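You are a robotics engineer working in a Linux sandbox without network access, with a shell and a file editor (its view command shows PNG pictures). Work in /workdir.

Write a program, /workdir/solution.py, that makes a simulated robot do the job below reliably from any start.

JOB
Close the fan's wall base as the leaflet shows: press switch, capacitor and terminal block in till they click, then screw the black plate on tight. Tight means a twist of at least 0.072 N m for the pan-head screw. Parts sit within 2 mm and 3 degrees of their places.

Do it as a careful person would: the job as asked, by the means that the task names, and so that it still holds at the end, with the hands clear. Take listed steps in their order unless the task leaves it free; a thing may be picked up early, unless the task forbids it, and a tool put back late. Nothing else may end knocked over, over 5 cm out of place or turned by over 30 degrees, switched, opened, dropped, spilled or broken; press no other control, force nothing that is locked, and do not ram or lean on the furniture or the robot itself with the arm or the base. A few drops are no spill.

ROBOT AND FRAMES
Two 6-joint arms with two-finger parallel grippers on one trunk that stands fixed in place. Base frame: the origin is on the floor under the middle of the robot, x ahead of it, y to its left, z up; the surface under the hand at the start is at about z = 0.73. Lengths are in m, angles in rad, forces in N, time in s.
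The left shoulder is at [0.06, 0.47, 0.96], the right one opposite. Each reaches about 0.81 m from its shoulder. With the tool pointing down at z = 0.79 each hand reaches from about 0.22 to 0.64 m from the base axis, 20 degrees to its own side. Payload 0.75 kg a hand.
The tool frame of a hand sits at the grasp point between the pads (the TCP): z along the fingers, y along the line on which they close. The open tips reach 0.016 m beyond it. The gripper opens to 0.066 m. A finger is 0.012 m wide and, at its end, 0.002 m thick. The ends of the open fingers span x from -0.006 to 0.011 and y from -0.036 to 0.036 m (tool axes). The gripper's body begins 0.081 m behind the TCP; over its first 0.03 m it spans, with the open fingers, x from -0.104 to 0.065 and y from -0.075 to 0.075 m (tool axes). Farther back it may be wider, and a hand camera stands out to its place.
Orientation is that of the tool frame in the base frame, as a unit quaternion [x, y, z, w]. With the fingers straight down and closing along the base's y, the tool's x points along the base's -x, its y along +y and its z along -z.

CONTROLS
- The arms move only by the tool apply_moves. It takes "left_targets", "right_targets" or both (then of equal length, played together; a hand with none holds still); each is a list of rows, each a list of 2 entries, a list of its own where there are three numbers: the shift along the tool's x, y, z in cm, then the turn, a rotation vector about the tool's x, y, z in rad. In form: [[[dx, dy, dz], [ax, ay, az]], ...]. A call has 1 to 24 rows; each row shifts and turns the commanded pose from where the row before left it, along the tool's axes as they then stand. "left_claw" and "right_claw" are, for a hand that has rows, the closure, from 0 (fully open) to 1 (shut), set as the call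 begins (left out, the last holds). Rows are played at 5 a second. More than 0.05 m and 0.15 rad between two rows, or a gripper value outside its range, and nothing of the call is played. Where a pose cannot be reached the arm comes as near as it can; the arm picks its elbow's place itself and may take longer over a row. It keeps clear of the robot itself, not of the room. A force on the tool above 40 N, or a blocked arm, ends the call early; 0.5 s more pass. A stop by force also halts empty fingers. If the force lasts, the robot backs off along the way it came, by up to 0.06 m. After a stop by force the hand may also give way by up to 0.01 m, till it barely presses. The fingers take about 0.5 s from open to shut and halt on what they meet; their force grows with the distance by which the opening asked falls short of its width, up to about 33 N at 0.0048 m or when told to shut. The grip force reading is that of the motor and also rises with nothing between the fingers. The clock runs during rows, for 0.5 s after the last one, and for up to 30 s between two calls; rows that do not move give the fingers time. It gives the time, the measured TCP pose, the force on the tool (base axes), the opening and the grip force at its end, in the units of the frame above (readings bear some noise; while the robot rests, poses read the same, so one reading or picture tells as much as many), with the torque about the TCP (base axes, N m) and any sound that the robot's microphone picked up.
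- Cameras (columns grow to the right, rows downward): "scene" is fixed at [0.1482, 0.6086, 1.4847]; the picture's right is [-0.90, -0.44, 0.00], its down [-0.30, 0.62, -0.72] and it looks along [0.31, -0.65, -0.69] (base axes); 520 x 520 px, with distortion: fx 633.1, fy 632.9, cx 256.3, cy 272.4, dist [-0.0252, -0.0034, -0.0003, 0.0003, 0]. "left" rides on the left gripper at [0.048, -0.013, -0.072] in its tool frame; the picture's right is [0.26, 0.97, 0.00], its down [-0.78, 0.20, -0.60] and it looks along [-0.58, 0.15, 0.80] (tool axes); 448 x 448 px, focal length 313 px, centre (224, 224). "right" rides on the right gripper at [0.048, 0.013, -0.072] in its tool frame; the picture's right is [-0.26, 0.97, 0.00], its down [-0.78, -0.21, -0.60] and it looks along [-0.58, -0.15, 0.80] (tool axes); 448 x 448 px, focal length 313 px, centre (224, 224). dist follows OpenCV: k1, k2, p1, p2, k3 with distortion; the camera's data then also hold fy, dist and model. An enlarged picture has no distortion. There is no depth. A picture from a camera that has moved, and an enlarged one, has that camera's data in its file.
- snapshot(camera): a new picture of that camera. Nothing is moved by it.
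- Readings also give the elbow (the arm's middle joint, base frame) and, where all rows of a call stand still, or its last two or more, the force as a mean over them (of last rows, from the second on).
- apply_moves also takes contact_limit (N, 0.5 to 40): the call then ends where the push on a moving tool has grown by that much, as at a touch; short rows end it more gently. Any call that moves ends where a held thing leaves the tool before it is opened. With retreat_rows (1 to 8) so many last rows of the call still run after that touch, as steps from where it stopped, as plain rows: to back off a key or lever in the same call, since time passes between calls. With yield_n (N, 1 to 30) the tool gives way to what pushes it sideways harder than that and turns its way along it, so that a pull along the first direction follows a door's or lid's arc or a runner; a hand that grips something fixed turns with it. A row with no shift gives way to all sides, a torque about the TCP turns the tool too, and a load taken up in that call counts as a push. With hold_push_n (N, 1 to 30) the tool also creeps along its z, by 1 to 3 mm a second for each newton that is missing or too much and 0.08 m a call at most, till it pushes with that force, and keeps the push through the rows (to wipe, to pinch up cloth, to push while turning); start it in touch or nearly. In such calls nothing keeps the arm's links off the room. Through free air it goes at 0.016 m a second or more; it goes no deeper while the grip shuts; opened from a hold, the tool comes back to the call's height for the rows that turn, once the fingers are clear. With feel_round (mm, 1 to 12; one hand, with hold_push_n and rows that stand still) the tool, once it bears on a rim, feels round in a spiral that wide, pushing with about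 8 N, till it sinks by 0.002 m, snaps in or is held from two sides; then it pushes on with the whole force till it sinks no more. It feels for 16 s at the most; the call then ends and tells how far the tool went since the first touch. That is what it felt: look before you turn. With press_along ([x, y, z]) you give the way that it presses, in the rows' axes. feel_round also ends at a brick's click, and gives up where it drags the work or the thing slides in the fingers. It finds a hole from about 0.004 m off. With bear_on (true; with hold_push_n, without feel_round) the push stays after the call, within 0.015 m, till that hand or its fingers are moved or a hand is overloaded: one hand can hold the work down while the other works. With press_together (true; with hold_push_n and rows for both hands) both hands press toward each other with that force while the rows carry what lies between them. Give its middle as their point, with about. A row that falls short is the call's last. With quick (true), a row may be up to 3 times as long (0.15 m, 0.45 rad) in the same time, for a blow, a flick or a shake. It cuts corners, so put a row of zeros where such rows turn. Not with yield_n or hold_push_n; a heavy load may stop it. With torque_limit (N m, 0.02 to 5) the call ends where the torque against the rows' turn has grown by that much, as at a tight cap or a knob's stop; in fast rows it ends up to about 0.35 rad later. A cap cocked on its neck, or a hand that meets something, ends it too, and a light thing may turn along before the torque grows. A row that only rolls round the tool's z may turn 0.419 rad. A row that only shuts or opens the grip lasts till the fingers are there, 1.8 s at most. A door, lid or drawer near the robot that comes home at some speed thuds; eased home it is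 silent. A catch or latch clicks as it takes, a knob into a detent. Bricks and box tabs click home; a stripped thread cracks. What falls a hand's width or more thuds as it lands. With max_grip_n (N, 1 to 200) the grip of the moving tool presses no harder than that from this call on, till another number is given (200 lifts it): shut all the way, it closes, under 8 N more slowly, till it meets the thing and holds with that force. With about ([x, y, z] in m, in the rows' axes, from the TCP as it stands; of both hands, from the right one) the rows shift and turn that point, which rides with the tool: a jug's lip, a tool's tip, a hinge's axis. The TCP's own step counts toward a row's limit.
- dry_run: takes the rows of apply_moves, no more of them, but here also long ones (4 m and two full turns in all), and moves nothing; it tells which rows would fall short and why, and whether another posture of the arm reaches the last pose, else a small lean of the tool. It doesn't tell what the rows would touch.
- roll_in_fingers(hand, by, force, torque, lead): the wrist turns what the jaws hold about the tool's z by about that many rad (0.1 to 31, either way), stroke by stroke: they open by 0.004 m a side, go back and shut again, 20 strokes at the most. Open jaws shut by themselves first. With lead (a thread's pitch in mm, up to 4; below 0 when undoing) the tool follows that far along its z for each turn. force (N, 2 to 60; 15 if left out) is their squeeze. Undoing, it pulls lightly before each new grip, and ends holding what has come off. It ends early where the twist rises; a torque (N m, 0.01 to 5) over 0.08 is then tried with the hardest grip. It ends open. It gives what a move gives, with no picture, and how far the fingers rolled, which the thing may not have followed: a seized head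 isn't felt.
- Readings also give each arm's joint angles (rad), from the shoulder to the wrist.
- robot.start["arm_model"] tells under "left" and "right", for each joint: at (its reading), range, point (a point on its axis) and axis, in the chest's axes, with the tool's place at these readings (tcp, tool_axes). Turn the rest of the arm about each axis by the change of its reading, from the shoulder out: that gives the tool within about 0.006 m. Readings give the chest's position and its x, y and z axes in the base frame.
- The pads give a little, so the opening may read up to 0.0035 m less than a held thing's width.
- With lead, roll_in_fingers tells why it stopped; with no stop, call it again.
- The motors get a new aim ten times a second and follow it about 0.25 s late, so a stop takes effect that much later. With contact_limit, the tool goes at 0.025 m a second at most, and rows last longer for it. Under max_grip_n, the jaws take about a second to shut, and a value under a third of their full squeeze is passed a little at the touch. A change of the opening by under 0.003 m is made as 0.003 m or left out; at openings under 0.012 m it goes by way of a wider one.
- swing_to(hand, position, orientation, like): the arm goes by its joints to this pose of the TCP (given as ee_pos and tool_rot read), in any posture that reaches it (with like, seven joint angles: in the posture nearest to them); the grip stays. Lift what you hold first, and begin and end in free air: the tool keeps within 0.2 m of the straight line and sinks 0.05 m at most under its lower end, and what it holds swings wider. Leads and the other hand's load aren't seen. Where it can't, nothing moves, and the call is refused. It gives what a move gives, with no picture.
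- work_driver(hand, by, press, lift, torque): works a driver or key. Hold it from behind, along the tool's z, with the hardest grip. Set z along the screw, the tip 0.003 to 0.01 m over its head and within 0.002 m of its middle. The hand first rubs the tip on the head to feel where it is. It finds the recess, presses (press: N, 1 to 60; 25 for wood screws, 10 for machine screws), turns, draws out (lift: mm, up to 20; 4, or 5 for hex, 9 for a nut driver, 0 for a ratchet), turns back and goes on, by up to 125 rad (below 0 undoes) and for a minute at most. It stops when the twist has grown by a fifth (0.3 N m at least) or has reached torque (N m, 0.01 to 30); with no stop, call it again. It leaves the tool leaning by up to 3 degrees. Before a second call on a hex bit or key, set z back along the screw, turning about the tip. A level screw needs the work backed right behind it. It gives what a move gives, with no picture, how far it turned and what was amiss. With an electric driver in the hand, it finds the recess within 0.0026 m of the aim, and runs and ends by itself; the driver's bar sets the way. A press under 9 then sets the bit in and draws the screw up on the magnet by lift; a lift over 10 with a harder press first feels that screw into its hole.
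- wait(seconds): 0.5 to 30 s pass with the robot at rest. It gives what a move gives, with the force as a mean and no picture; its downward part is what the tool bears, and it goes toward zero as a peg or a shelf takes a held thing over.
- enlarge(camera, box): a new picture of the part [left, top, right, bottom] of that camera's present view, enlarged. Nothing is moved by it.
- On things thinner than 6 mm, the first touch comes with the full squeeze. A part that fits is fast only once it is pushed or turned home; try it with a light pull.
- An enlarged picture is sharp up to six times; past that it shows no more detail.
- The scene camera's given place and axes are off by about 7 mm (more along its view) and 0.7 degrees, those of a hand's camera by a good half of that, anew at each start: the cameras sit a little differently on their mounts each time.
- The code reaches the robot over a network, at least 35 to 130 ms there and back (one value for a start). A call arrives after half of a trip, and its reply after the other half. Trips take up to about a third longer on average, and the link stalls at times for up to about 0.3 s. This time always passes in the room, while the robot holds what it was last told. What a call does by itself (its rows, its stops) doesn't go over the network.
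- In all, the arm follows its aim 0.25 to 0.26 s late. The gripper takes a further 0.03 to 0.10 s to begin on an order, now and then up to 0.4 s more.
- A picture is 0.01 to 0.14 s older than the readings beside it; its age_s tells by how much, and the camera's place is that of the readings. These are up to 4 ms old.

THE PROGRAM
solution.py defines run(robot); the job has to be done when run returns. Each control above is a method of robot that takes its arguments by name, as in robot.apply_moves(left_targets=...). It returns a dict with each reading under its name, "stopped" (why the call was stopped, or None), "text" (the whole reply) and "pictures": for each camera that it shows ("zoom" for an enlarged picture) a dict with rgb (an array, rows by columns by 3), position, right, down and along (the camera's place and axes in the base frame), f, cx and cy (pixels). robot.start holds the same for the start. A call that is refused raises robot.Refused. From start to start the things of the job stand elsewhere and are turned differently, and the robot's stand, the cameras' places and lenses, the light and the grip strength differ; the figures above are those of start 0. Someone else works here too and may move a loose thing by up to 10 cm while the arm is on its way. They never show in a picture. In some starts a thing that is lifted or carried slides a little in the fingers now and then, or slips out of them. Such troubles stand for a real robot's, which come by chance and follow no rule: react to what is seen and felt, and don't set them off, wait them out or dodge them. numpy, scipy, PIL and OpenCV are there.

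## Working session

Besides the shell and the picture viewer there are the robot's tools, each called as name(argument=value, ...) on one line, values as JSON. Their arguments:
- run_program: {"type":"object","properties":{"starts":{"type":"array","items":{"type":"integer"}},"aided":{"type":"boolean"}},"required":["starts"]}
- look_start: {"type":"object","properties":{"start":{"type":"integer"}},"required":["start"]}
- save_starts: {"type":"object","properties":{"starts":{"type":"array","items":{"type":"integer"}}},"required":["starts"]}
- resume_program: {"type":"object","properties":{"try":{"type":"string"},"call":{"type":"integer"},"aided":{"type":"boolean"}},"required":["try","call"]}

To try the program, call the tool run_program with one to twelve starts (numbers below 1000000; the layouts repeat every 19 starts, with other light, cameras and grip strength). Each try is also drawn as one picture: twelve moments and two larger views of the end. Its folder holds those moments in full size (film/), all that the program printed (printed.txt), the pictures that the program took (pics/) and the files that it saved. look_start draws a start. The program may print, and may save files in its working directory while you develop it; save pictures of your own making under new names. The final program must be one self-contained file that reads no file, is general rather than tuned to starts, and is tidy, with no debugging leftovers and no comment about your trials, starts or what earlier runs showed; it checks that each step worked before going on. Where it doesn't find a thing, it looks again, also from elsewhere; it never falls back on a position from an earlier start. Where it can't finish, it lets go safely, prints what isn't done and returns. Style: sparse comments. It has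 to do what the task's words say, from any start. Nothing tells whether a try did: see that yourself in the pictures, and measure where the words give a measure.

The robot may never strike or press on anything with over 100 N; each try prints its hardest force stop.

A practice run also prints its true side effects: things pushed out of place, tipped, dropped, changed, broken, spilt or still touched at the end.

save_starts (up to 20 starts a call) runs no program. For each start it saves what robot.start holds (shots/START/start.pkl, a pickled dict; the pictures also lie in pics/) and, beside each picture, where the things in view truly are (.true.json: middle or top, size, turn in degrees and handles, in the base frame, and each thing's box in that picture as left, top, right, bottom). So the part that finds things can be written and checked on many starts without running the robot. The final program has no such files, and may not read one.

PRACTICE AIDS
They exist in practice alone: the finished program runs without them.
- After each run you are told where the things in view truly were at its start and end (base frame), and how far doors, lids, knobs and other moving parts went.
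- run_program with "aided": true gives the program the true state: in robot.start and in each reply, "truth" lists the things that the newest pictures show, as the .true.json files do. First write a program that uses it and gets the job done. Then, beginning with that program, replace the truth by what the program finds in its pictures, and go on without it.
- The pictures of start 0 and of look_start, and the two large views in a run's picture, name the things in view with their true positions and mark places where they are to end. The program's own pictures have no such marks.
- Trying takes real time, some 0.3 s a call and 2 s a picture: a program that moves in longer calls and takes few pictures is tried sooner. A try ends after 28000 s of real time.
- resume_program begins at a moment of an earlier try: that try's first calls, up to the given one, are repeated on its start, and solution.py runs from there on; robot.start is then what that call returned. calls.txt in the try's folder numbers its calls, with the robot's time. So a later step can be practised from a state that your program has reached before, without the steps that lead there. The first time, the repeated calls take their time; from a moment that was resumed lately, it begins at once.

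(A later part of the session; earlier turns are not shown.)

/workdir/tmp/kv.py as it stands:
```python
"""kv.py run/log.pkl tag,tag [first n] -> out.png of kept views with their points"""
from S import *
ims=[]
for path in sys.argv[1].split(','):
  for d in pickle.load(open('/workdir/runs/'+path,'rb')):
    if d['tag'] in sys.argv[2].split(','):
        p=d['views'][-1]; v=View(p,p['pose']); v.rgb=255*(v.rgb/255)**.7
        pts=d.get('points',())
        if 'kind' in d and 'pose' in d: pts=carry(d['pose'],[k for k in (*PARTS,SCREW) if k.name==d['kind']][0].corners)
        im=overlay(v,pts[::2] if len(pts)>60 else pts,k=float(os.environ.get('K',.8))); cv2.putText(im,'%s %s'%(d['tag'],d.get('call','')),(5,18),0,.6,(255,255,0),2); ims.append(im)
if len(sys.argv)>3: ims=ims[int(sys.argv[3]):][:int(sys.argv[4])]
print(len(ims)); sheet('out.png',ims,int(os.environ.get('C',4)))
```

```bash
cd /workdir/tmp && K=.7 C=5 python kv.py 058_start2/log.pkl head 0 15
```

```text
15
```

View /workdir/tmp/out.png

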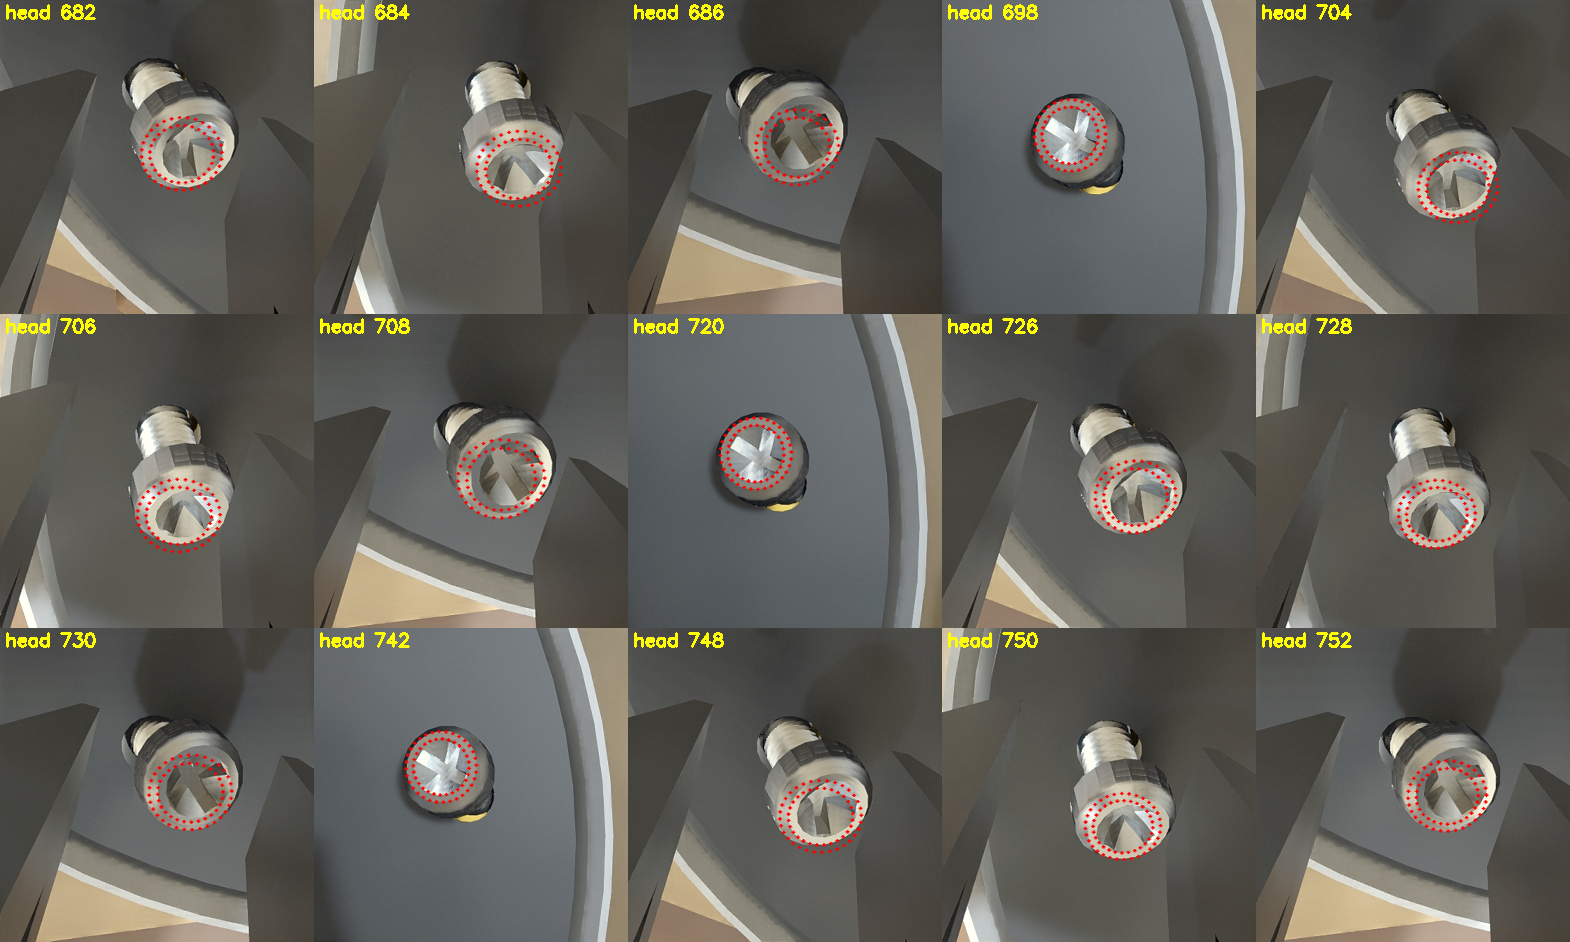

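```bash
cd /workdir && grep -a "FAILED" runs/058_start2/out.txt | cut -c100-500; for s in 1 6 7 10 11 13 14 16 17 3 18; do echo "### $s"; grep -a -A400 "^   dip \[" runs/058_start$s/out.txt | awk '/^   dip \[/{print; f=2} /^stroke/&&f>0{print "      " $0; f--} /TROUBLE/{print}' | cut -c1-150; done | head -170
```

```text
77 t0; capacitor [433, 34, 772] y87 t0; block [430, -20, 771] y-93 t0; screw [434, 383, 742] y-56 t78; screw [465, 272, 742] y64 t78; screw [393, 120, 792] y107 t18; screw [308, 83, 733] y-99 t78; housing [432, 17, 769] y-92 t0
### 1
   dip [ 0.01  0.01 -7.48]
      stroke 5.70 height 4.87 like 0.00 stalls 0 [ 0.18 -0.42] [] [(0.792, 117.0, 0)]
      stroke 5.70 height 4.11 like -0.22 stalls 0 [ 0.43 -0.27] [] [(0.791, 152.0, 0)]
   dip [-0.45  0.42 -7.08]
      stroke 5.70 height 4.71 like 0.00 stalls 0 [0.85 0.17] [] [(0.792, 141.0, 0)]
      stroke 5.70 height 4.05 like -0.00 stalls 0 [0.68 0.21] [] [(0.791, 176.0, 0)]
   dip [ 0.43  0.49 -7.04]
      stroke 5.70 height 4.90 like 0.00 stalls 0 [-0.09  0.27] [] [(0.792, 111.0, 0)]
      stroke 5.70 height 4.20 like -0.20 stalls 0 [0.02 0.4 ] [] [(0.791, 145.0, 0)]
   dip [ 0.8  -0.28 -7.76]
      stroke 5.70 height 4.70 like 0.00 stalls 0 [ 0.89 -0.09] [] [(0.792, 107.0, 0)]
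      stroke 5.70 height 4.15 like -0.16 stalls 0 [ 0.84 -0.2 ] [] [(0.791, 141.0, 0)]
### 6
   dip [-0.1  -2.15  0.56]
TROUBLE fastening screw 1 : a move was stopped: stopped in row 5 (left hand): the held thing left the tool; the commanded pose is now the measured one
      stroke 5.70 height 5.19 like 0.00 stalls 0 [0. 0.] [] [(0.792, 105.0, 0)]
      stroke 5.70 height 4.45 like 0.00 stalls 0 [ 0.93 -0.91] [] [(0.791, -83.0, 0)]
   dip [-0.55 -0.5  -7.05]
      stroke 5.70 height 5.36 like 0.00 stalls 0 [ 0.8  -0.18] [] [(0.792, 110.0, 0)]
      stroke 5.70 height 4.53 like -0.09 stalls 0 [ 0.36 -0.01] [] [(0.791, 143.0, 0)]
   dip [ 0.21  0.32 -7.08]
      stroke 5.70 height 4.44 like 0.00 stalls 0 [-0.49  0.42] [] [(0.792, 112.0, 0)]
      stroke 5.70 height 3.83 like -0.06 stalls 0 [-0.47  0.56] [] [(0.791, 147.0, 0)]
   dip [ 0.14 -2.37 -0.09]
   dip [ 0.21  0.57 -7.02]
      stroke 5.70 height 4.61 like 0.00 stalls 0 [-0.07  1.03] [] [(0.792, 63.0, 0)]
      stroke 5.70 height 3.84 like 0.08 stalls 0 [-0.1  1.1] [] [(0.791, 98.0, 0)]
### 7
   dip [ 1.11  0.09 -7.44]
      stroke 5.70 height 4.76 like 0.00 stalls 0 [-0.21 -0.77] [] [(0.792, 129.0, 0)]
      stroke 5.70 height 4.34 like 0.03 stalls 0 [-0.18 -0.74] [] [(0.791, 163.0, 0)]
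   dip [ 0.39 -0.03 -7.23]
      stroke 5.70 height 4.96 like 0.00 stalls 0 [ 1.02 -0.25] [] [(0.792, 108.0, 0)]
      stroke 5.70 height 4.27 like -0.04 stalls 0 [0.67 0.09] [] [(0.791, 142.0, 0)]
TROUBLE fastening screw 2 : the left hand is blocked call 945 
   dip [-0.44 -0.35 -6.64]
      stroke 5.70 height 4.64 like 0.00 stalls 0 [-0.11  0.08] [] [(0.792, 69.0, 0)]
      stroke 5.70 height 3.73 like 0.03 stalls 0 [ 0.09 -0.03] [] [(0.791, 103.0, 0)]
   dip [-0.01  0.99 -7.34]
      stroke 5.70 height 4.59 like 0.00 stalls 0 [0.55 0.55] [] [(0.792, 162.0, 0)]
      stroke 5.70 height 4.14 like -0.08 stalls 0 [0.2  0.56] [] [(0.791, -165.0, 0)]
### 10
   dip [ 0.17 -0.47 -7.04]
      stroke 5.70 height 4.86 like 0.00 stalls 0 [-0.17 -0.9 ] [] [(0.792, 102.0, 0)]
      stroke 5.70 height 4.24 like -0.13 stalls 0 [-0.09 -0.65] [] [(0.791, 136.0, 0)]
   dip [ 0.41  0.25 -7.15]
      stroke 5.70 height 5.07 like 0.00 stalls 0 [0.69 0.07] [] [(0.792, 2.0, 0)]
      stroke 5.70 height 4.39 like -0.03 stalls 0 [0.71 0.09] [] [(0.791, 38.0, 0)]
   dip [-0.09 -0.67 -7.33]
      stroke 5.70 height 5.02 like 0.00 stalls 0 [0.18 0.33] [] [(0.792, 64.0, 0)]
      stroke 5.70 height 4.55 like 0.00 stalls 0 [0.12 0.1 ] [] [(0.792, 64.0, 0)]
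   dip [ 0.91  0.07 -6.83]
      stroke 5.70 height 4.72 like 0.00 stalls 0 [0.69 0.91] [] [(0.792, 101.0, 0)]
      stroke 5.70 height 4.09 like -0.06 stalls 0 [0.29 1.2 ] [] [(0.791, 136.0, 0)]
### 11
   dip [-0.52  0.21 -7.12]
      stroke 5.70 height 4.84 like 0.00 stalls 0 [ 0.27 -0.31] [] [(0.792, 71.0, 0)]
      stroke 5.70 height 3.77 like 0.09 stalls 0 [ 0.04 -0.25] [] [(0.791, 104.0, 0)]
   dip [-0.2   0.51 -7.24]
      stroke 5.70 height 4.93 like 0.00 stalls 0 [-0.07  0.88] [] [(0.792, 103.0, 0)]
      stroke 5.70 height 4.56 like 0.05 stalls 0 [-0.03  1.08] [] [(0.791, 134.0, 0)]
   dip [ 1.23  0.1  -6.75]
      stroke 5.70 height 5.01 like 0.00 stalls 0 [0.36 0.3 ] [] [(0.792, 70.0, 0)]
      stroke 5.70 height 4.22 like 0.05 stalls 0 [0.45 0.04] [] [(0.791, 104.0, 0)]
   dip [-0.57  1.07 -6.4 ]
      stroke 5.70 height 4.84 like 0.00 stalls 0 [1.19 0.36] [] [(0.792, 69.0, 0)]
      stroke 5.70 height 4.08 like 0.11 stalls 0 [1.3  0.01] [] [(0.791, 103.0, 0)]
### 13
   dip [-0.   -0.41 -7.2 ]
      stroke 5.70 height 5.14 like 0.00 stalls 0 [0.32 0.31] [] [(0.792, 90.0, 0)]
      stroke 5.70 height 4.37 like -0.01 stalls 0 [0.49 0.01] [] [(0.791, 123.0, 0)]
   dip [ 0.83  0.22 -7.26]
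      stroke 5.70 height 5.46 like 0.00 stalls 0 [-0.05  0.52] [] [(0.792, 98.0, 0)]
      stroke 5.70 height 4.52 like 0.11 stalls 0 [-0.38  0.44] [] [(0.791, 128.0, 0)]
   dip [ 0.34 -0.45 -5.19]
      stroke 5.70 height 5.49 like 0.00 stalls 0 [-0.19  0.32] [] [(0.792, 107.0, 0)]
      stroke 5.70 height 4.55 like -0.15 stalls 0 [-0.45 -0.  ] [] [(0.791, 140.0, 0)]
   dip [ 0.71  1.4  -6.78]
      stroke 5.70 height 5.49 like 0.00 stalls 0 [0.66 0.8 ] [] [(0.792, 105.0, 0)]
      stroke 5.70 height 4.91 like -0.10 stalls 0 [0.97 0.85] [] [(0.791, 138.0, 0)]
### 14
   dip [ 0.35  0.09 -6.66]
      stroke 5.70 height 4.82 like 0.00 stalls 0 [0. 0.] [] [(0.792, 102.0, 0)]
      stroke 5.70 height 4.48 like 0.00 stalls 0 [-1.72  2.95] [] [(0.791, -158.0, 0)]
   dip [-0.45  2.05 -7.9 ]
      stroke 5.70 height 5.50 like 0.00 stalls 0 [ 0.29 -0.19] [] [(0.792, 95.0, 0)]
      stroke 5.70 height 4.75 like 0.10 stalls 0 [-0.35  0.25] [] [(0.791, 130.0, 0)]
   dip [ 0.16  1.96 -7.08]
      stroke 5.70 height 4.71 like 0.00 stalls 0 [-0.1   0.64] [] [(0.792, 102.0, 0)]
      stroke 5.70 height 4.58 like 0.00 stalls 0 [-0.25  0.6 ] [] [(0.792, 102.0, 0)]
   dip [ 0.78 -0.61 -6.98]
      stroke 5.70 height 4.91 like 0.00 stalls 0 [0.68 0.05] [] [(0.792, 77.0, 0)]
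      stroke 5.70 height 5.45 like 0.00 stalls 0 [0.75 0.06] [] [(0.792, 77.0, 0)]
### 16
   dip [ 1.23  0.61 -7.41]
      stroke 5.70 height 5.37 like 0.00 stalls 0 [-0.23 -0.72] [] [(0.792, 109.0, 0)]
      stroke 5.70 height 4.62 like 0.16 stalls 0 [-0.15 -0.26] [] [(0.791, 144.0, 0)]
   dip [ 0.81 -0.46 -6.72]
      stroke 5.70 height 5.37 like 0.00 stalls 0 [ 0.86 -0.09] [] [(0.792, 69.0, 0)]
      stroke 5.70 height 4.98 like -0.00 stalls 0 [ 1.07 -0.01] [] [(0.791, 102.0, 0)]
   dip [ 0.16  0.93 -7.07]
      stroke 5.70 height 5.67 like 0.00 stalls 0 [0.13 0.43] [] [(0.792, 132.0, 0)]
      stroke 5.70 height 4.91 like 0.00 stalls 0 [0.05 0.52] [] [(0.791, 166.0, 0)]
   dip [-0.16  0.52 -7.17]
      stroke 5.70 height 5.55 like 0.00 stalls 0 [1.24 0.03] [] [(0.792, 112.0, 0)]
      stroke 5.70 height 4.88 like -0.02 stalls 0 [ 1.12 -0.08] [] [(0.791, 145.0, 0)]
### 17
   dip [ 0.31 -0.42 -7.84]
      stroke 5.70 height 4.84 like 0.00 stalls 0 [ 0.02 -0.4 ] [] [(0.792, 158.0, 0)]
      stroke 5.70 height 4.33 like -0.12 stalls 0 [-0.77 -0.29] [] [(0.791, -169.0, 0)]
TROUBLE fastening screw 2 : the fingers did not close on the screw call 736 
   dip [-0.21  1.12 -7.61]
      stroke 5.70 height 5.18 like 0.00 stalls 0 [ 0.93 -0.3 ] [] [(0.792, 157.0, 0)]
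      stroke 5.70 height 4.29 like -0.09 stalls 0 [ 0.21 -0.09] [] [(0.791, -170.0, 0)]
   dip [ 0.12  0.02 -7.22]
      stroke 5.70 height 4.61 like 0.00 stalls 0 [0.03 0.25] [] [(0.792, 114.0, 0)]
      stroke 5.70 height 4.19 like 0.00 stalls 0 [-0.03 -0.23] [] [(0.791, 148.0, 0)]
   dip [ 0.47  0.23 -7.05]
      stroke 5.70 height 5.05 like 0.00 stalls 0 [0.96 0.53] [] [(0.792, 132.0, 0)]
      stroke 5.70 height 4.27 like 0.06 stalls 0 [0.36 0.41] [] [(0.791, 166.0, 0)]
### 3
   dip [ 0.83 -0.91 -7.34]
TROUBLE fastening screw 1 : a screw's head cannot be seen call 617 
   dip [ 0.1   0.04 -6.96]
      stroke 5.70 height 5.08 like 0.00 stalls 0 [ 0.26 -0.7 ] [] [(0.792, 128.0, 0)]
      stroke 5.70 height 4.17 like 0.26 stalls 0 [ 0.2  -0.75] [] [(0.791, 163.0, 0)]
   dip [ 1.18 -0.43 -7.96]
      stroke 5.70 height 5.00 like 0.00 stalls 0 [0.41 0.36] [] [(0.792, 41.0, 0)]
      stroke 5.70 height 4.19 like 0.23 stalls 0 [0.65 0.25] [] [(0.791, 76.0, 0)]
   dip [ 1.63  0.56 -7.14]
      stroke 5.70 height 4.82 like 0.00 stalls 0 [0.2  0.33] [] [(0.792, 73.0, 0)]
      stroke 5.70 height 4.09 like 0.06 stalls 0 [-0.9   0.64] [] [(0.791, 115.0, 0)]
   dip [-0.29  0.77 -6.99]
      stroke 5.70 height 4.78 like 0.00 stalls 0 [0.99 0.64] [] [(0.792, 59.0, 0)]
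      stroke 5.70 height 4.39 like 0.02 stalls 0 [0.49 0.97] [] [(0.791, 92.0, 0)]
### 18
   dip [-0.56  0.43 -4.39]
   dip [ 0.79 -0.41 -6.62]
      stroke 5.70 height 5.27 like 0.00 stalls 0 [ 0.07 -0.97] [] [(0.792, -135.0, 0)]
      stroke 5.70 height 4.57 like 0.17 stalls 0 [ 0.33 -0.64] [] [(0.791, -100.0, 0)]
TROUBLE fastening screw 2 : the fingers did not close on the screw call 928 
TROUBLE fastening screw 2 : the fingers did not close on the screw call 973 
TROUBLE fastening screw 2 : the fingers did not close on the screw call 1003 
TROUBLE fastening screw 2 : the fingers did not close on the screw call 1042 
TROUBLE fastening screw 2 : the screw cannot be laid down call 1081 
TROUBLE fastening screw 2 : the fingers did not close on the screw call 1115 
TROUBLE fastening screw 2 : the fingers did not close on the screw call 1148 
TROUBLE fastening screw 2 : the fingers did not close on the screw call 1194 
```

```bash
cd /workdir && for s in 1 6 7 10 11 13 14 16 17 3; do echo "### $s"; grep -a "^twists\|^forces\|^blocked\|^stop \|TROUBLE" runs/058_start$s/out.txt | sed 's/np.float64//g' | cut -c1-230; done
```

```text
### 1
twists {(-43, 92): (0.11392857142857139), (43, 92): (0.1182142857142857), (-22, -98): (0.12214285714285715), (22, -98): (0.10107142857142856)}
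forces [ 8.61 13.24 18.16 23.56]
### 6
TROUBLE fastening screw 1 : the fingers do not get round the screw call 517 
stop left [0.55 0.44 2.12 1.46 0.58 0.83] [ 0.7  0.6 -0.2] [ 0.36  0.16  0.81  1.77 -1.82  0.72] apart 57 room -7
TROUBLE fastening screw 1 : a move was stopped: stopped in row 5 (left hand): the held thing left the tool; the commanded pose is now the measured one call 678 
twists {(-43, 92): (0.11499999999999999), (43, 92): (0.13428571428571429), (-22, -98): (0.09785714285714285), (22, -98): (0.08321428571428573)}
forces [ 8.6  13.39 18.88 22.94]
### 7
blocked left [0.68 0.72 1.33 0.06 1.04 1.73] [-8.9 17.5 21.1] [-1.45 -4.36  0.66] apart 369 room -0
TROUBLE fastening screw 2 : the left hand is blocked call 945 
twists {(-43, 92): (0.15285714285714286), (43, 92): (0.07500000000000001), (-22, -98): (0.12571428571428572), (22, -98): (0.08714285714285713)}
forces [ 9.06 13.57 19.93 28.82]
### 10
TROUBLE pressing in the capacitor : the capacitor does not click home call 339 
twists {(-43, 92): (0.12892857142857145), (43, 92): (0.1325), (-22, -98): (0.11035714285714285), (22, -98): (0.13571428571428573)}
forces [ 8.96 13.31 17.54 18.84]
### 11
twists {(-43, 92): (0.09000000000000001), (43, 92): (0.10714285714285715), (-22, -98): (0.11928571428571427), (22, -98): (0.1314285714285714)}
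forces [ 9.01 14.41 17.81 22.27]
### 13
TROUBLE pressing in the capacitor : the capacitor does not click home call 363 
stop right [ 0.9   0.74  1.28 -0.04  1.1  -1.51] [ 2.8 -0.4 -0.9] [ 0.39 -0.07  0.81 -2.96  0.99 -0.04] apart 261 room 4
twists {(-43, 92): (0.0982142857142857), (43, 92): (0.12821428571428573), (-22, -98): (0.09142857142857144), (22, -98): (0.1367857142857143)}
forces [ 8.49 12.82 16.36 18.53]
### 14
twists {(-43, 92): (0.11964285714285713), (43, 92): (0.09785714285714288), (-22, -98): (0.10964285714285714), (22, -98): (0.10535714285714286)}
forces [ 9.47 13.3  17.22 18.37]
### 16
blocked left [ 0.56  0.6   1.86  1.4   0.66 -2.16] [-11.1  11.   29.8] [-2.76  2.86 -8.26] apart 374 room -8
TROUBLE pressing in the switch : the left hand is blocked call 248 
stop left [0.72 0.74 1.3  0.01 1.09 0.22] [ 0.7 -1.3  0.8] [ 0.44  0.13  0.81  0.87  3.02 -0.01] apart 340 room 2
twists {(-43, 92): (0.12678571428571428), (43, 92): (0.13107142857142856), (-22, -98): (0.13107142857142856), (22, -98): (0.11)}
forces [ 8.76 13.86 19.18 33.65]
### 17
TROUBLE pressing in the capacitor : the capacitor has shifted in the fingers call 237 
TROUBLE fastening screw 2 : the fingers did not close on the screw call 736 
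twists {(-43, 92): (0.08464285714285716), (43, 92): (0.08571428571428573), (-22, -98): (0.1064285714285714), (22, -98): (0.1335714285714286)}
forces [ 8.56 13.26 17.43 18.57]
### 3
TROUBLE fastening screw 1 : a screw's head cannot be seen call 617 
twists {(-43, 92): (0.08000000000000002), (43, 92): (0.09500000000000003), (-22, -98): (0.11499999999999999), (22, -98): (0.0957142857142857)}
forces [ 8.9  13.66 17.72 19.79]
```

```bash
cd /workdir; wc -l lib/*.py; cat lib/h_hand.py
```

```text
   122 lib/a_geom.py
   154 lib/b_arm.py
   303 lib/c_vision.py
    67 lib/d_things.py
   171 lib/d_types.py
    78 lib/e_world.py
   407 lib/f_rig.py
   209 lib/g_bench.py
   237 lib/h_hand.py
   221 lib/i_plate.py
   260 lib/i_screws.py
   247 lib/j_job.py
    79 lib/z_dev.py
  2555 total
# Picking up and putting down

OPENING = 9 * MM


class Hand:
    """Handles the small things with the left arm."""

    def __init__(self, bench):
        self.bench, self.rig, self.arm = bench, bench.rig, bench.rig.left
        self.thing = self.hold = None
        self.misses = []

    def ease(self, tools, widths, give, among=True):
        """How easy these grips are, if the fingers may stay higher by some give: 1 at best, below 0 where one cannot be had."""
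        ease = np.full(len(tools), -1.0)
        k = np.nonzero(among & (tools[:, 2, 2] < -0.55))[0]
        slack = np.minimum(self.arm.slack(tools[k]), self.arm.slack(moved(tools[k], Z * 0.045))) - 0.03
        for width in np.unique(widths[k[slack > 0]]):
            chosen = (slack > 0) & (widths[k] == width)
            T = tools[k[chosen]]
            ends, rest = self.rig.world.rooms(T, width + OPENING)
            wider = self.rig.world.above(carry(T, finger_points(width + OPENING + 5 * MM)[0]), False).min(1)
            margins = slack[chosen] / 0.15, (ends + give) / (2.5 * MM - 0.7 * give), (rest - 3 * MM) / (8 * MM)
            least = np.minimum(np.min(margins, 0), 1)
            ease[k[chosen]] = least * np.where(least > 0, (1 - 0.3 * (wider < -give)) * (0.85 - 0.15 * T[:, 2, 2]), 1)
        for miss in self.misses:
            alike = (norm(tools[:, :3, 3] - miss[:3, 3]) < 0.015) & ((tools[:, :3, :3] * miss[:3, :3]).sum((1, 2)) > 2.9)
            ease[alike & (ease > 0)] *= 0.3
        return ease

    def ease_at(self, kind, pose, among=True):
        """The ease of each of a kind's own grips on a thing at a pose."""
        off_centre = norm(carry(kind.grips, TIP[None] - BITE * Z)[:, 0]) * (kind is not SCREW)
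        return self.ease(pose @ kind.grips, kind.widths, kind.give, among) * (1 - off_centre / 0.06)

    def pinch(self, thing):
        """A rough grip from whatever side is free, good enough to move a thing elsewhere; its width and its ease."""
        corners = carry(thing.pose, thing.kind.corners) - thing.place
        height = max(corners[:, 2].max() - 8 * MM, -MM)
        corners, grips = corners[corners[:, 2] > height - 5 * MM], []
        for a, aside in itertools.product(np.arange(0, 180, 10) * DEG, (0, 0.3, -0.3)):
            span = corners @ heading(a)
            spot = heading(a) * (span.max() + span.min()) / 2 + heading(a + np.pi / 2) * aside * thing.kind.reach + Z * height
            grips += [(*grip, 1 - abs(aside)) for grip in grips_round(heading(a), Z, np.ptp(span), [thing.place + spot])]
        tools, widths, centred = (np.array(column) for column in zip(*grips))
        ease = self.ease(tools, widths, thing.kind.give, widths < WIDEST - OPENING)
        k = np.argmax(ease * centred / widths)
        return inv(thing.pose) @ tools[k], widths[k], ease[k]

    def clearings(self):
        """Some free, level places where a thing can be put down and taken anew."""
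        world = self.rig.world
        spots = np.array([(x, y, 0) for x in np.arange(0.3, 0.62, 0.02) for y in np.arange(0.12, 0.44, 0.02)])
        rings = spots[:, None] + np.vstack([drum(r, (0,), n=20) for r in (0, 8, 17, 27)])
        levels = world.level(rings, world.wide)
        spots[:, 2] = levels[:, 0]
        board = carry(inv(self.rig.board), spots) / MM
        safe = np.where(spots[:, 2] > TABLE + MM, board[:, 1] < 370, spots[:, 1] < self.bench.home[1, 3] + 0.5)
        spots = spots[(np.ptp(world.level(rings), axis=1) < MM) & (levels.max(1) < spots[:, 2] + MM) & (spots[:, 2] < TABLE + 0.012) & safe]
        crowd = np.maximum(0, world.level(spots[:, None] + np.vstack([drum(r, (0,)) for r in (45, 70, 110)]), world.wide) - spots[:, 2:])
        chosen = []
        for spot in spots[np.argsort(crowd.mean(1) + 0.03 * norm(spots - (0.45, 0.25, TABLE)))]:
            if len(chosen) < 3 and all(norm(spot - other) > 0.07 for other in chosen):
                chosen.append(spot)
        return chosen

    def plan(self, thing, goals, content):
        """The thing's pose, a grip on it, where to put it on the way to a goal (None for the goal itself), and how easy that is."""
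        kind = thing.kind
        poses = [thing.pose @ spin for spin in (kind.spins if kind is SCREW and abs(thing.pose[2, 2]) > 0.9 else kind.spins[:1])]
        eases = np.array([self.ease_at(kind, pose) for pose in poses])
        here, spin = eases.max(0), eases.argmax(0)
        last = kind.fitting * np.max([self.ease_at(kind, goal, kind.fitting > 0) for goal in goals], 0)
        options = [(np.minimum(here, last), None)]
        if options[0][0].max() < content:
            stages = []
            for spot, (release, rest), yaw in itertools.product(self.clearings(), kind.rests, np.arange(0, 360, 20) * DEG):
                put, lying = (moved(turn(Z * yaw) @ T, spot - Z * carry(T, kind.corners)[:, 2].min()) for T in (release, rest))
                stages += [(put @ s, lying @ s) for s in (kind.spins if kind is not SCREW else kind.spins[:1])]
            takes = [self.ease_at(kind, lying, last > 0) for _, lying in stages]
            onward = np.array([np.minimum(take, last).max() for take in takes])
            for (put, _), value in zip(stages, onward):
                if value > 0:
                    options.append((0.5 * np.minimum(np.minimum(here, self.ease_at(kind, put, here > 0)), value), put))
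            if max(value.max() for value, _ in options) <= 0:
                options += [(0.2 * np.minimum(here, self.ease_at(kind, put, here > 0)), put) for put, _ in stages]
        values, put = max(options, key=lambda option: option[0].max())
        k = values.argmax()
        log("plan", kind.name, "direct %.2f chosen %.2f here %.2f last %.2f" % (options[0][0].max(), values[k], here.max(), last.max()),  # dbg
            "lean %.0f" % (np.arccos(np.clip(-(poses[spin[k]] @ kind.grips[k])[2, 2], -1, 1)) / DEG), None if put is None else twist(put))  # dbg
        return poses[spin[k]], k, put, values[k]

    def pick(self, thing, pose, grip, width, rough=False):
        rig, arm, kind = self.rig, self.arm, thing.kind
        rig.travel(arm, moved(pose @ grip, Z * 0.045), gap=width + OPENING)
        rig.glide(arm, moved(pose @ grip, Z * (kind.reach + 0.006)), pace=10 * MM, rest=1)
        shot = Shot(self.rig, arm)
        spread = spread_along(pose, np.eye(4), (2 * MM, 2 * MM, 0.8 * MM, 0.01, 0.01, 0.03))
        seen, _, share = kind.refine([shot.zoom(pose[:3, 3], 1.5 * kind.size)], pose, spread, 4 * MM)
        keep(rig, shot, "pregrasp", kind=kind.name, pose=seen)  # dbg
        log("pregrasp", (seen - pose)[:3, 3] * 1000, "share %.2f" % share)  # dbg
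        if share < 0.35:
            raise Trouble(f"the {kind.name} is not where it was")
        tool = moved(pose @ grip, (seen - pose)[:3, 3] * (1, 1, 0))
        self.misses.append(tool)
        deeper, margin = (1.5 * MM, -0.3 * MM) if kind is SCREW else (0, 0.3 * MM)
        tool = tool @ frame(Z * deeper)
        tool = moved(tool, Z * np.clip(margin - rig.world.rooms(tool[None], width + OPENING)[0][0], 0, kind.give + deeper + MM))
        miss = norm(rig.alight(arm, carry(tool, TIP)) * (1, 1, 0.65)) if kind is SCREW else rig.lower(arm, carry(tool, TIP))
        if miss > 3 * MM:
            raise Trouble(f"the fingers do not get round the {kind.name}")
        rig.jaws(arm, 0.0)
        log("grip %.1f of %.1f" % (arm.gap / MM, width / MM), (carry(arm.pose(), TIP) - carry(tool, TIP)) * 1000)  # dbg
        if not (3 * MM if rough else width - 4 * MM) < arm.gap < width + 3 * MM:
            raise Trouble(f"the fingers did not close on the {kind.name}")
        self.thing, self.hold = thing, inv(arm.pose()) @ moved(pose, (seen - pose)[:3, 3])
        self.hold[1, 3] = inv(grip)[1, 3]
        self.bench.loose.remove(thing)
        self.bench.chart()
        rig.rise(arm)
        arm.held = carry(self.hold, kind.corners)
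        if not rough:
            self.check_hold()
            self.misses.pop()

    def check_hold(self):
        """Measure how the thing sits in the fingers. Too little of a screw shows there, so it is only felt."""
        arm, kind = self.arm, self.thing.kind
        if arm.gap < 6 * MM:
            raise Trouble(f"the {kind.name} has slipped")
        if kind is SCREW:
            return
        shot = Shot(self.rig, arm)
        pose = shot.tool @ self.hold
        view = shot.zoom(pose[:3, 3], 1.3 * kind.size)
        spread = spread_along(pose, shot.tool, (2 * MM, 0.4 * MM, 2 * MM, 0.03, 0.1, 0.04))
        seen, _, share = kind.refine([view], pose, spread, 4 * MM)
        if share < 0.6:
            log("hold doubtful %.2f" % share)  # dbg
            seen, share = max((seen, share), kind.search_in_fingers([view], pose, shot.tool, spread), key=lambda result: result[1])
        keep(self.rig, shot, "hold", kind=kind.name, pose=seen)  # dbg
        log("hold", twist(inv(shot.tool) @ seen @ inv(self.hold))[3:] / DEG, ((inv(shot.tool) @ seen) - self.hold)[:3, 3] * 1000, "share %.2f gap %.1f" % (share, arm.gap / MM))  # dbg
        if share < 0.35:
            raise Trouble(f"the {kind.name} has slipped")
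        self.hold = inv(shot.tool) @ seen
        arm.held = carry(self.hold, kind.corners)

    def bring(self, pose, rise):
        """Carry the thing to some height over a pose, and look at it there."""
        self.rig.travel(self.arm, moved(pose, Z * max(rise + 0.015, 0.045)) @ inv(self.hold))
        self.rig.glide(self.arm, moved(pose, Z * rise) @ inv(self.hold), pace=10 * MM, rest=1)
        self.check_hold()
        self.check_room(pose)

    def check_room(self, pose):
        tool = pose @ inv(self.hold)
        ends, rest = self.rig.world.rooms(tool[None], self.arm.gap)
        log("bring slack %.2f ends %.1f rest %.1f" % (self.arm.slack(tool), ends[0] / MM, rest[0] / MM))  # dbg
        if self.arm.slack(tool) < 0 or ends[0] < -4 * MM or rest[0] < -2 * MM:
            raise Trouble(f"the {self.thing.kind.name} has shifted in the fingers")

    def let_go(self):
        rig, arm = self.rig, self.arm
        pose = arm.pose() @ self.hold
        rig.jaws(arm, arm.gap + OPENING)
        thing, self.thing, arm.held = self.thing, None, None
        thing.pose = pose
        rig.rise(arm, pace=8 * MM)
        return thing

    def put_down(self, pose):
        self.bring(pose, 0.012)
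        self.rig.glide(self.arm, moved(pose, Z * 0.008) @ inv(self.hold))
        self.rig.lower(self.arm, pose[:3, 3], self.hold[:3, 3], 1.5 * MM)
        self.bench.loose.insert(0, self.let_go())
        self.bench.chart()

    def lay_aside(self):
        """Lay the thing down on a clearing, however it sits in the fingers."""
        rig, arm, tools, merits = self.rig, self.arm, [], []
        here, corners = arm.pose(), carry(self.hold, self.thing.kind.corners)
        solid = np.vstack([corners, finger_points(arm.gap)[0], BODY])
        for spot, yaw, righting in itertools.product(self.clearings(), np.arange(-180, 180, 15) * DEG, (0, 0.4, 0.8)):
            tool = turn(Z * yaw) @ turn(righting * np.cross(Z, here[:3, 2])) @ here
            tools.append(moved(tool, spot + Z * MM - np.r_[carry(tool, TIP)[:2], carry(tool, solid)[:, 2].min()]))
            fall = carry(tools[-1], corners)[:, 2].min() - spot[2]
            merits.append((1 - 0.05 * abs(yaw) - 0.1 * righting) / (1 + fall / 0.01))
        tools = np.reshape(tools, (-1, 4, 4))
        margins = arm.slack(tools) / 0.2, arm.slack(moved(tools, Z * 0.045)) / 0.2, rig.world.room(tools, arm.gap + OPENING) / (5 * MM) + 1
        ease = np.minimum(np.min(margins, 0), 1) * merits
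        if arm.gap < 3 * MM or ease.max(initial=0) <= 0:
            raise Trouble(f"the {self.thing.kind.name} cannot be laid down")
        log("lay aside", twist(tools[ease.argmax()]), ease.max())  # dbg
        rig.travel(arm, moved(tools[ease.argmax()], Z * 0.045))
        rig.glide(arm, tools[ease.argmax()], pace=6 * MM, free=False)
        self.bench.loose.insert(0, self.let_go())
        self.bench.chart()

    def move_away(self, thing):
        """Take a thing in any grip and lay it on a clearing."""
        grip, width, ease = self.pinch(thing)
        if ease > 0:
            self.pick(thing, thing.pose, grip, width, rough=True)
            self.lay_aside()

    def get_free(self):
        """After a mishap: lay down what is still held."""
        if self.thing is not None and self.arm.gap > 3 * MM:
            self.bench.lost = carry(self.arm.pose(), TIP)
            self.rig.rise(self.arm)
            self.lay_aside()
        self.forget()

    def forget(self):
        """Note where the thing was lost."""
        if self.thing is not None:
            self.bench.mislay(self.thing.kind, carry(self.arm.pose(), TIP))
        self.thing = self.arm.held = None

    def fetch(self, kind, goals):
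        """Take up a thing of a kind in a grip that lets it be fitted at one of the goals."""
        for content in (0.5, 0.15, 0.15, 0.02, 0.02, 0.02):
            thing = self.bench.find(kind)
            pose, k, put, ease = self.plan(thing, goals(), content)
            if ease < min(content, 0.1) and self.pinch(thing)[2] > max(3 * ease, 0):
                log("pinch")  # dbg
                self.move_away(thing)
            elif ease <= 0:
                self.bench.loose.append(self.bench.loose.pop(self.bench.loose.index(thing)))
                raise Trouble(f"the {kind.name} cannot be gripped where it lies")
            else:
                self.pick(thing, pose, kind.grips[k], kind.widths[k])
                if put is None:
                    return max(goals(), key=lambda goal: self.ease_at(kind, goal, np.arange(len(kind.grips)) == k)[k])
                self.put_down(put)
        raise Trouble(f"the {kind.name} cannot be turned upright")
```

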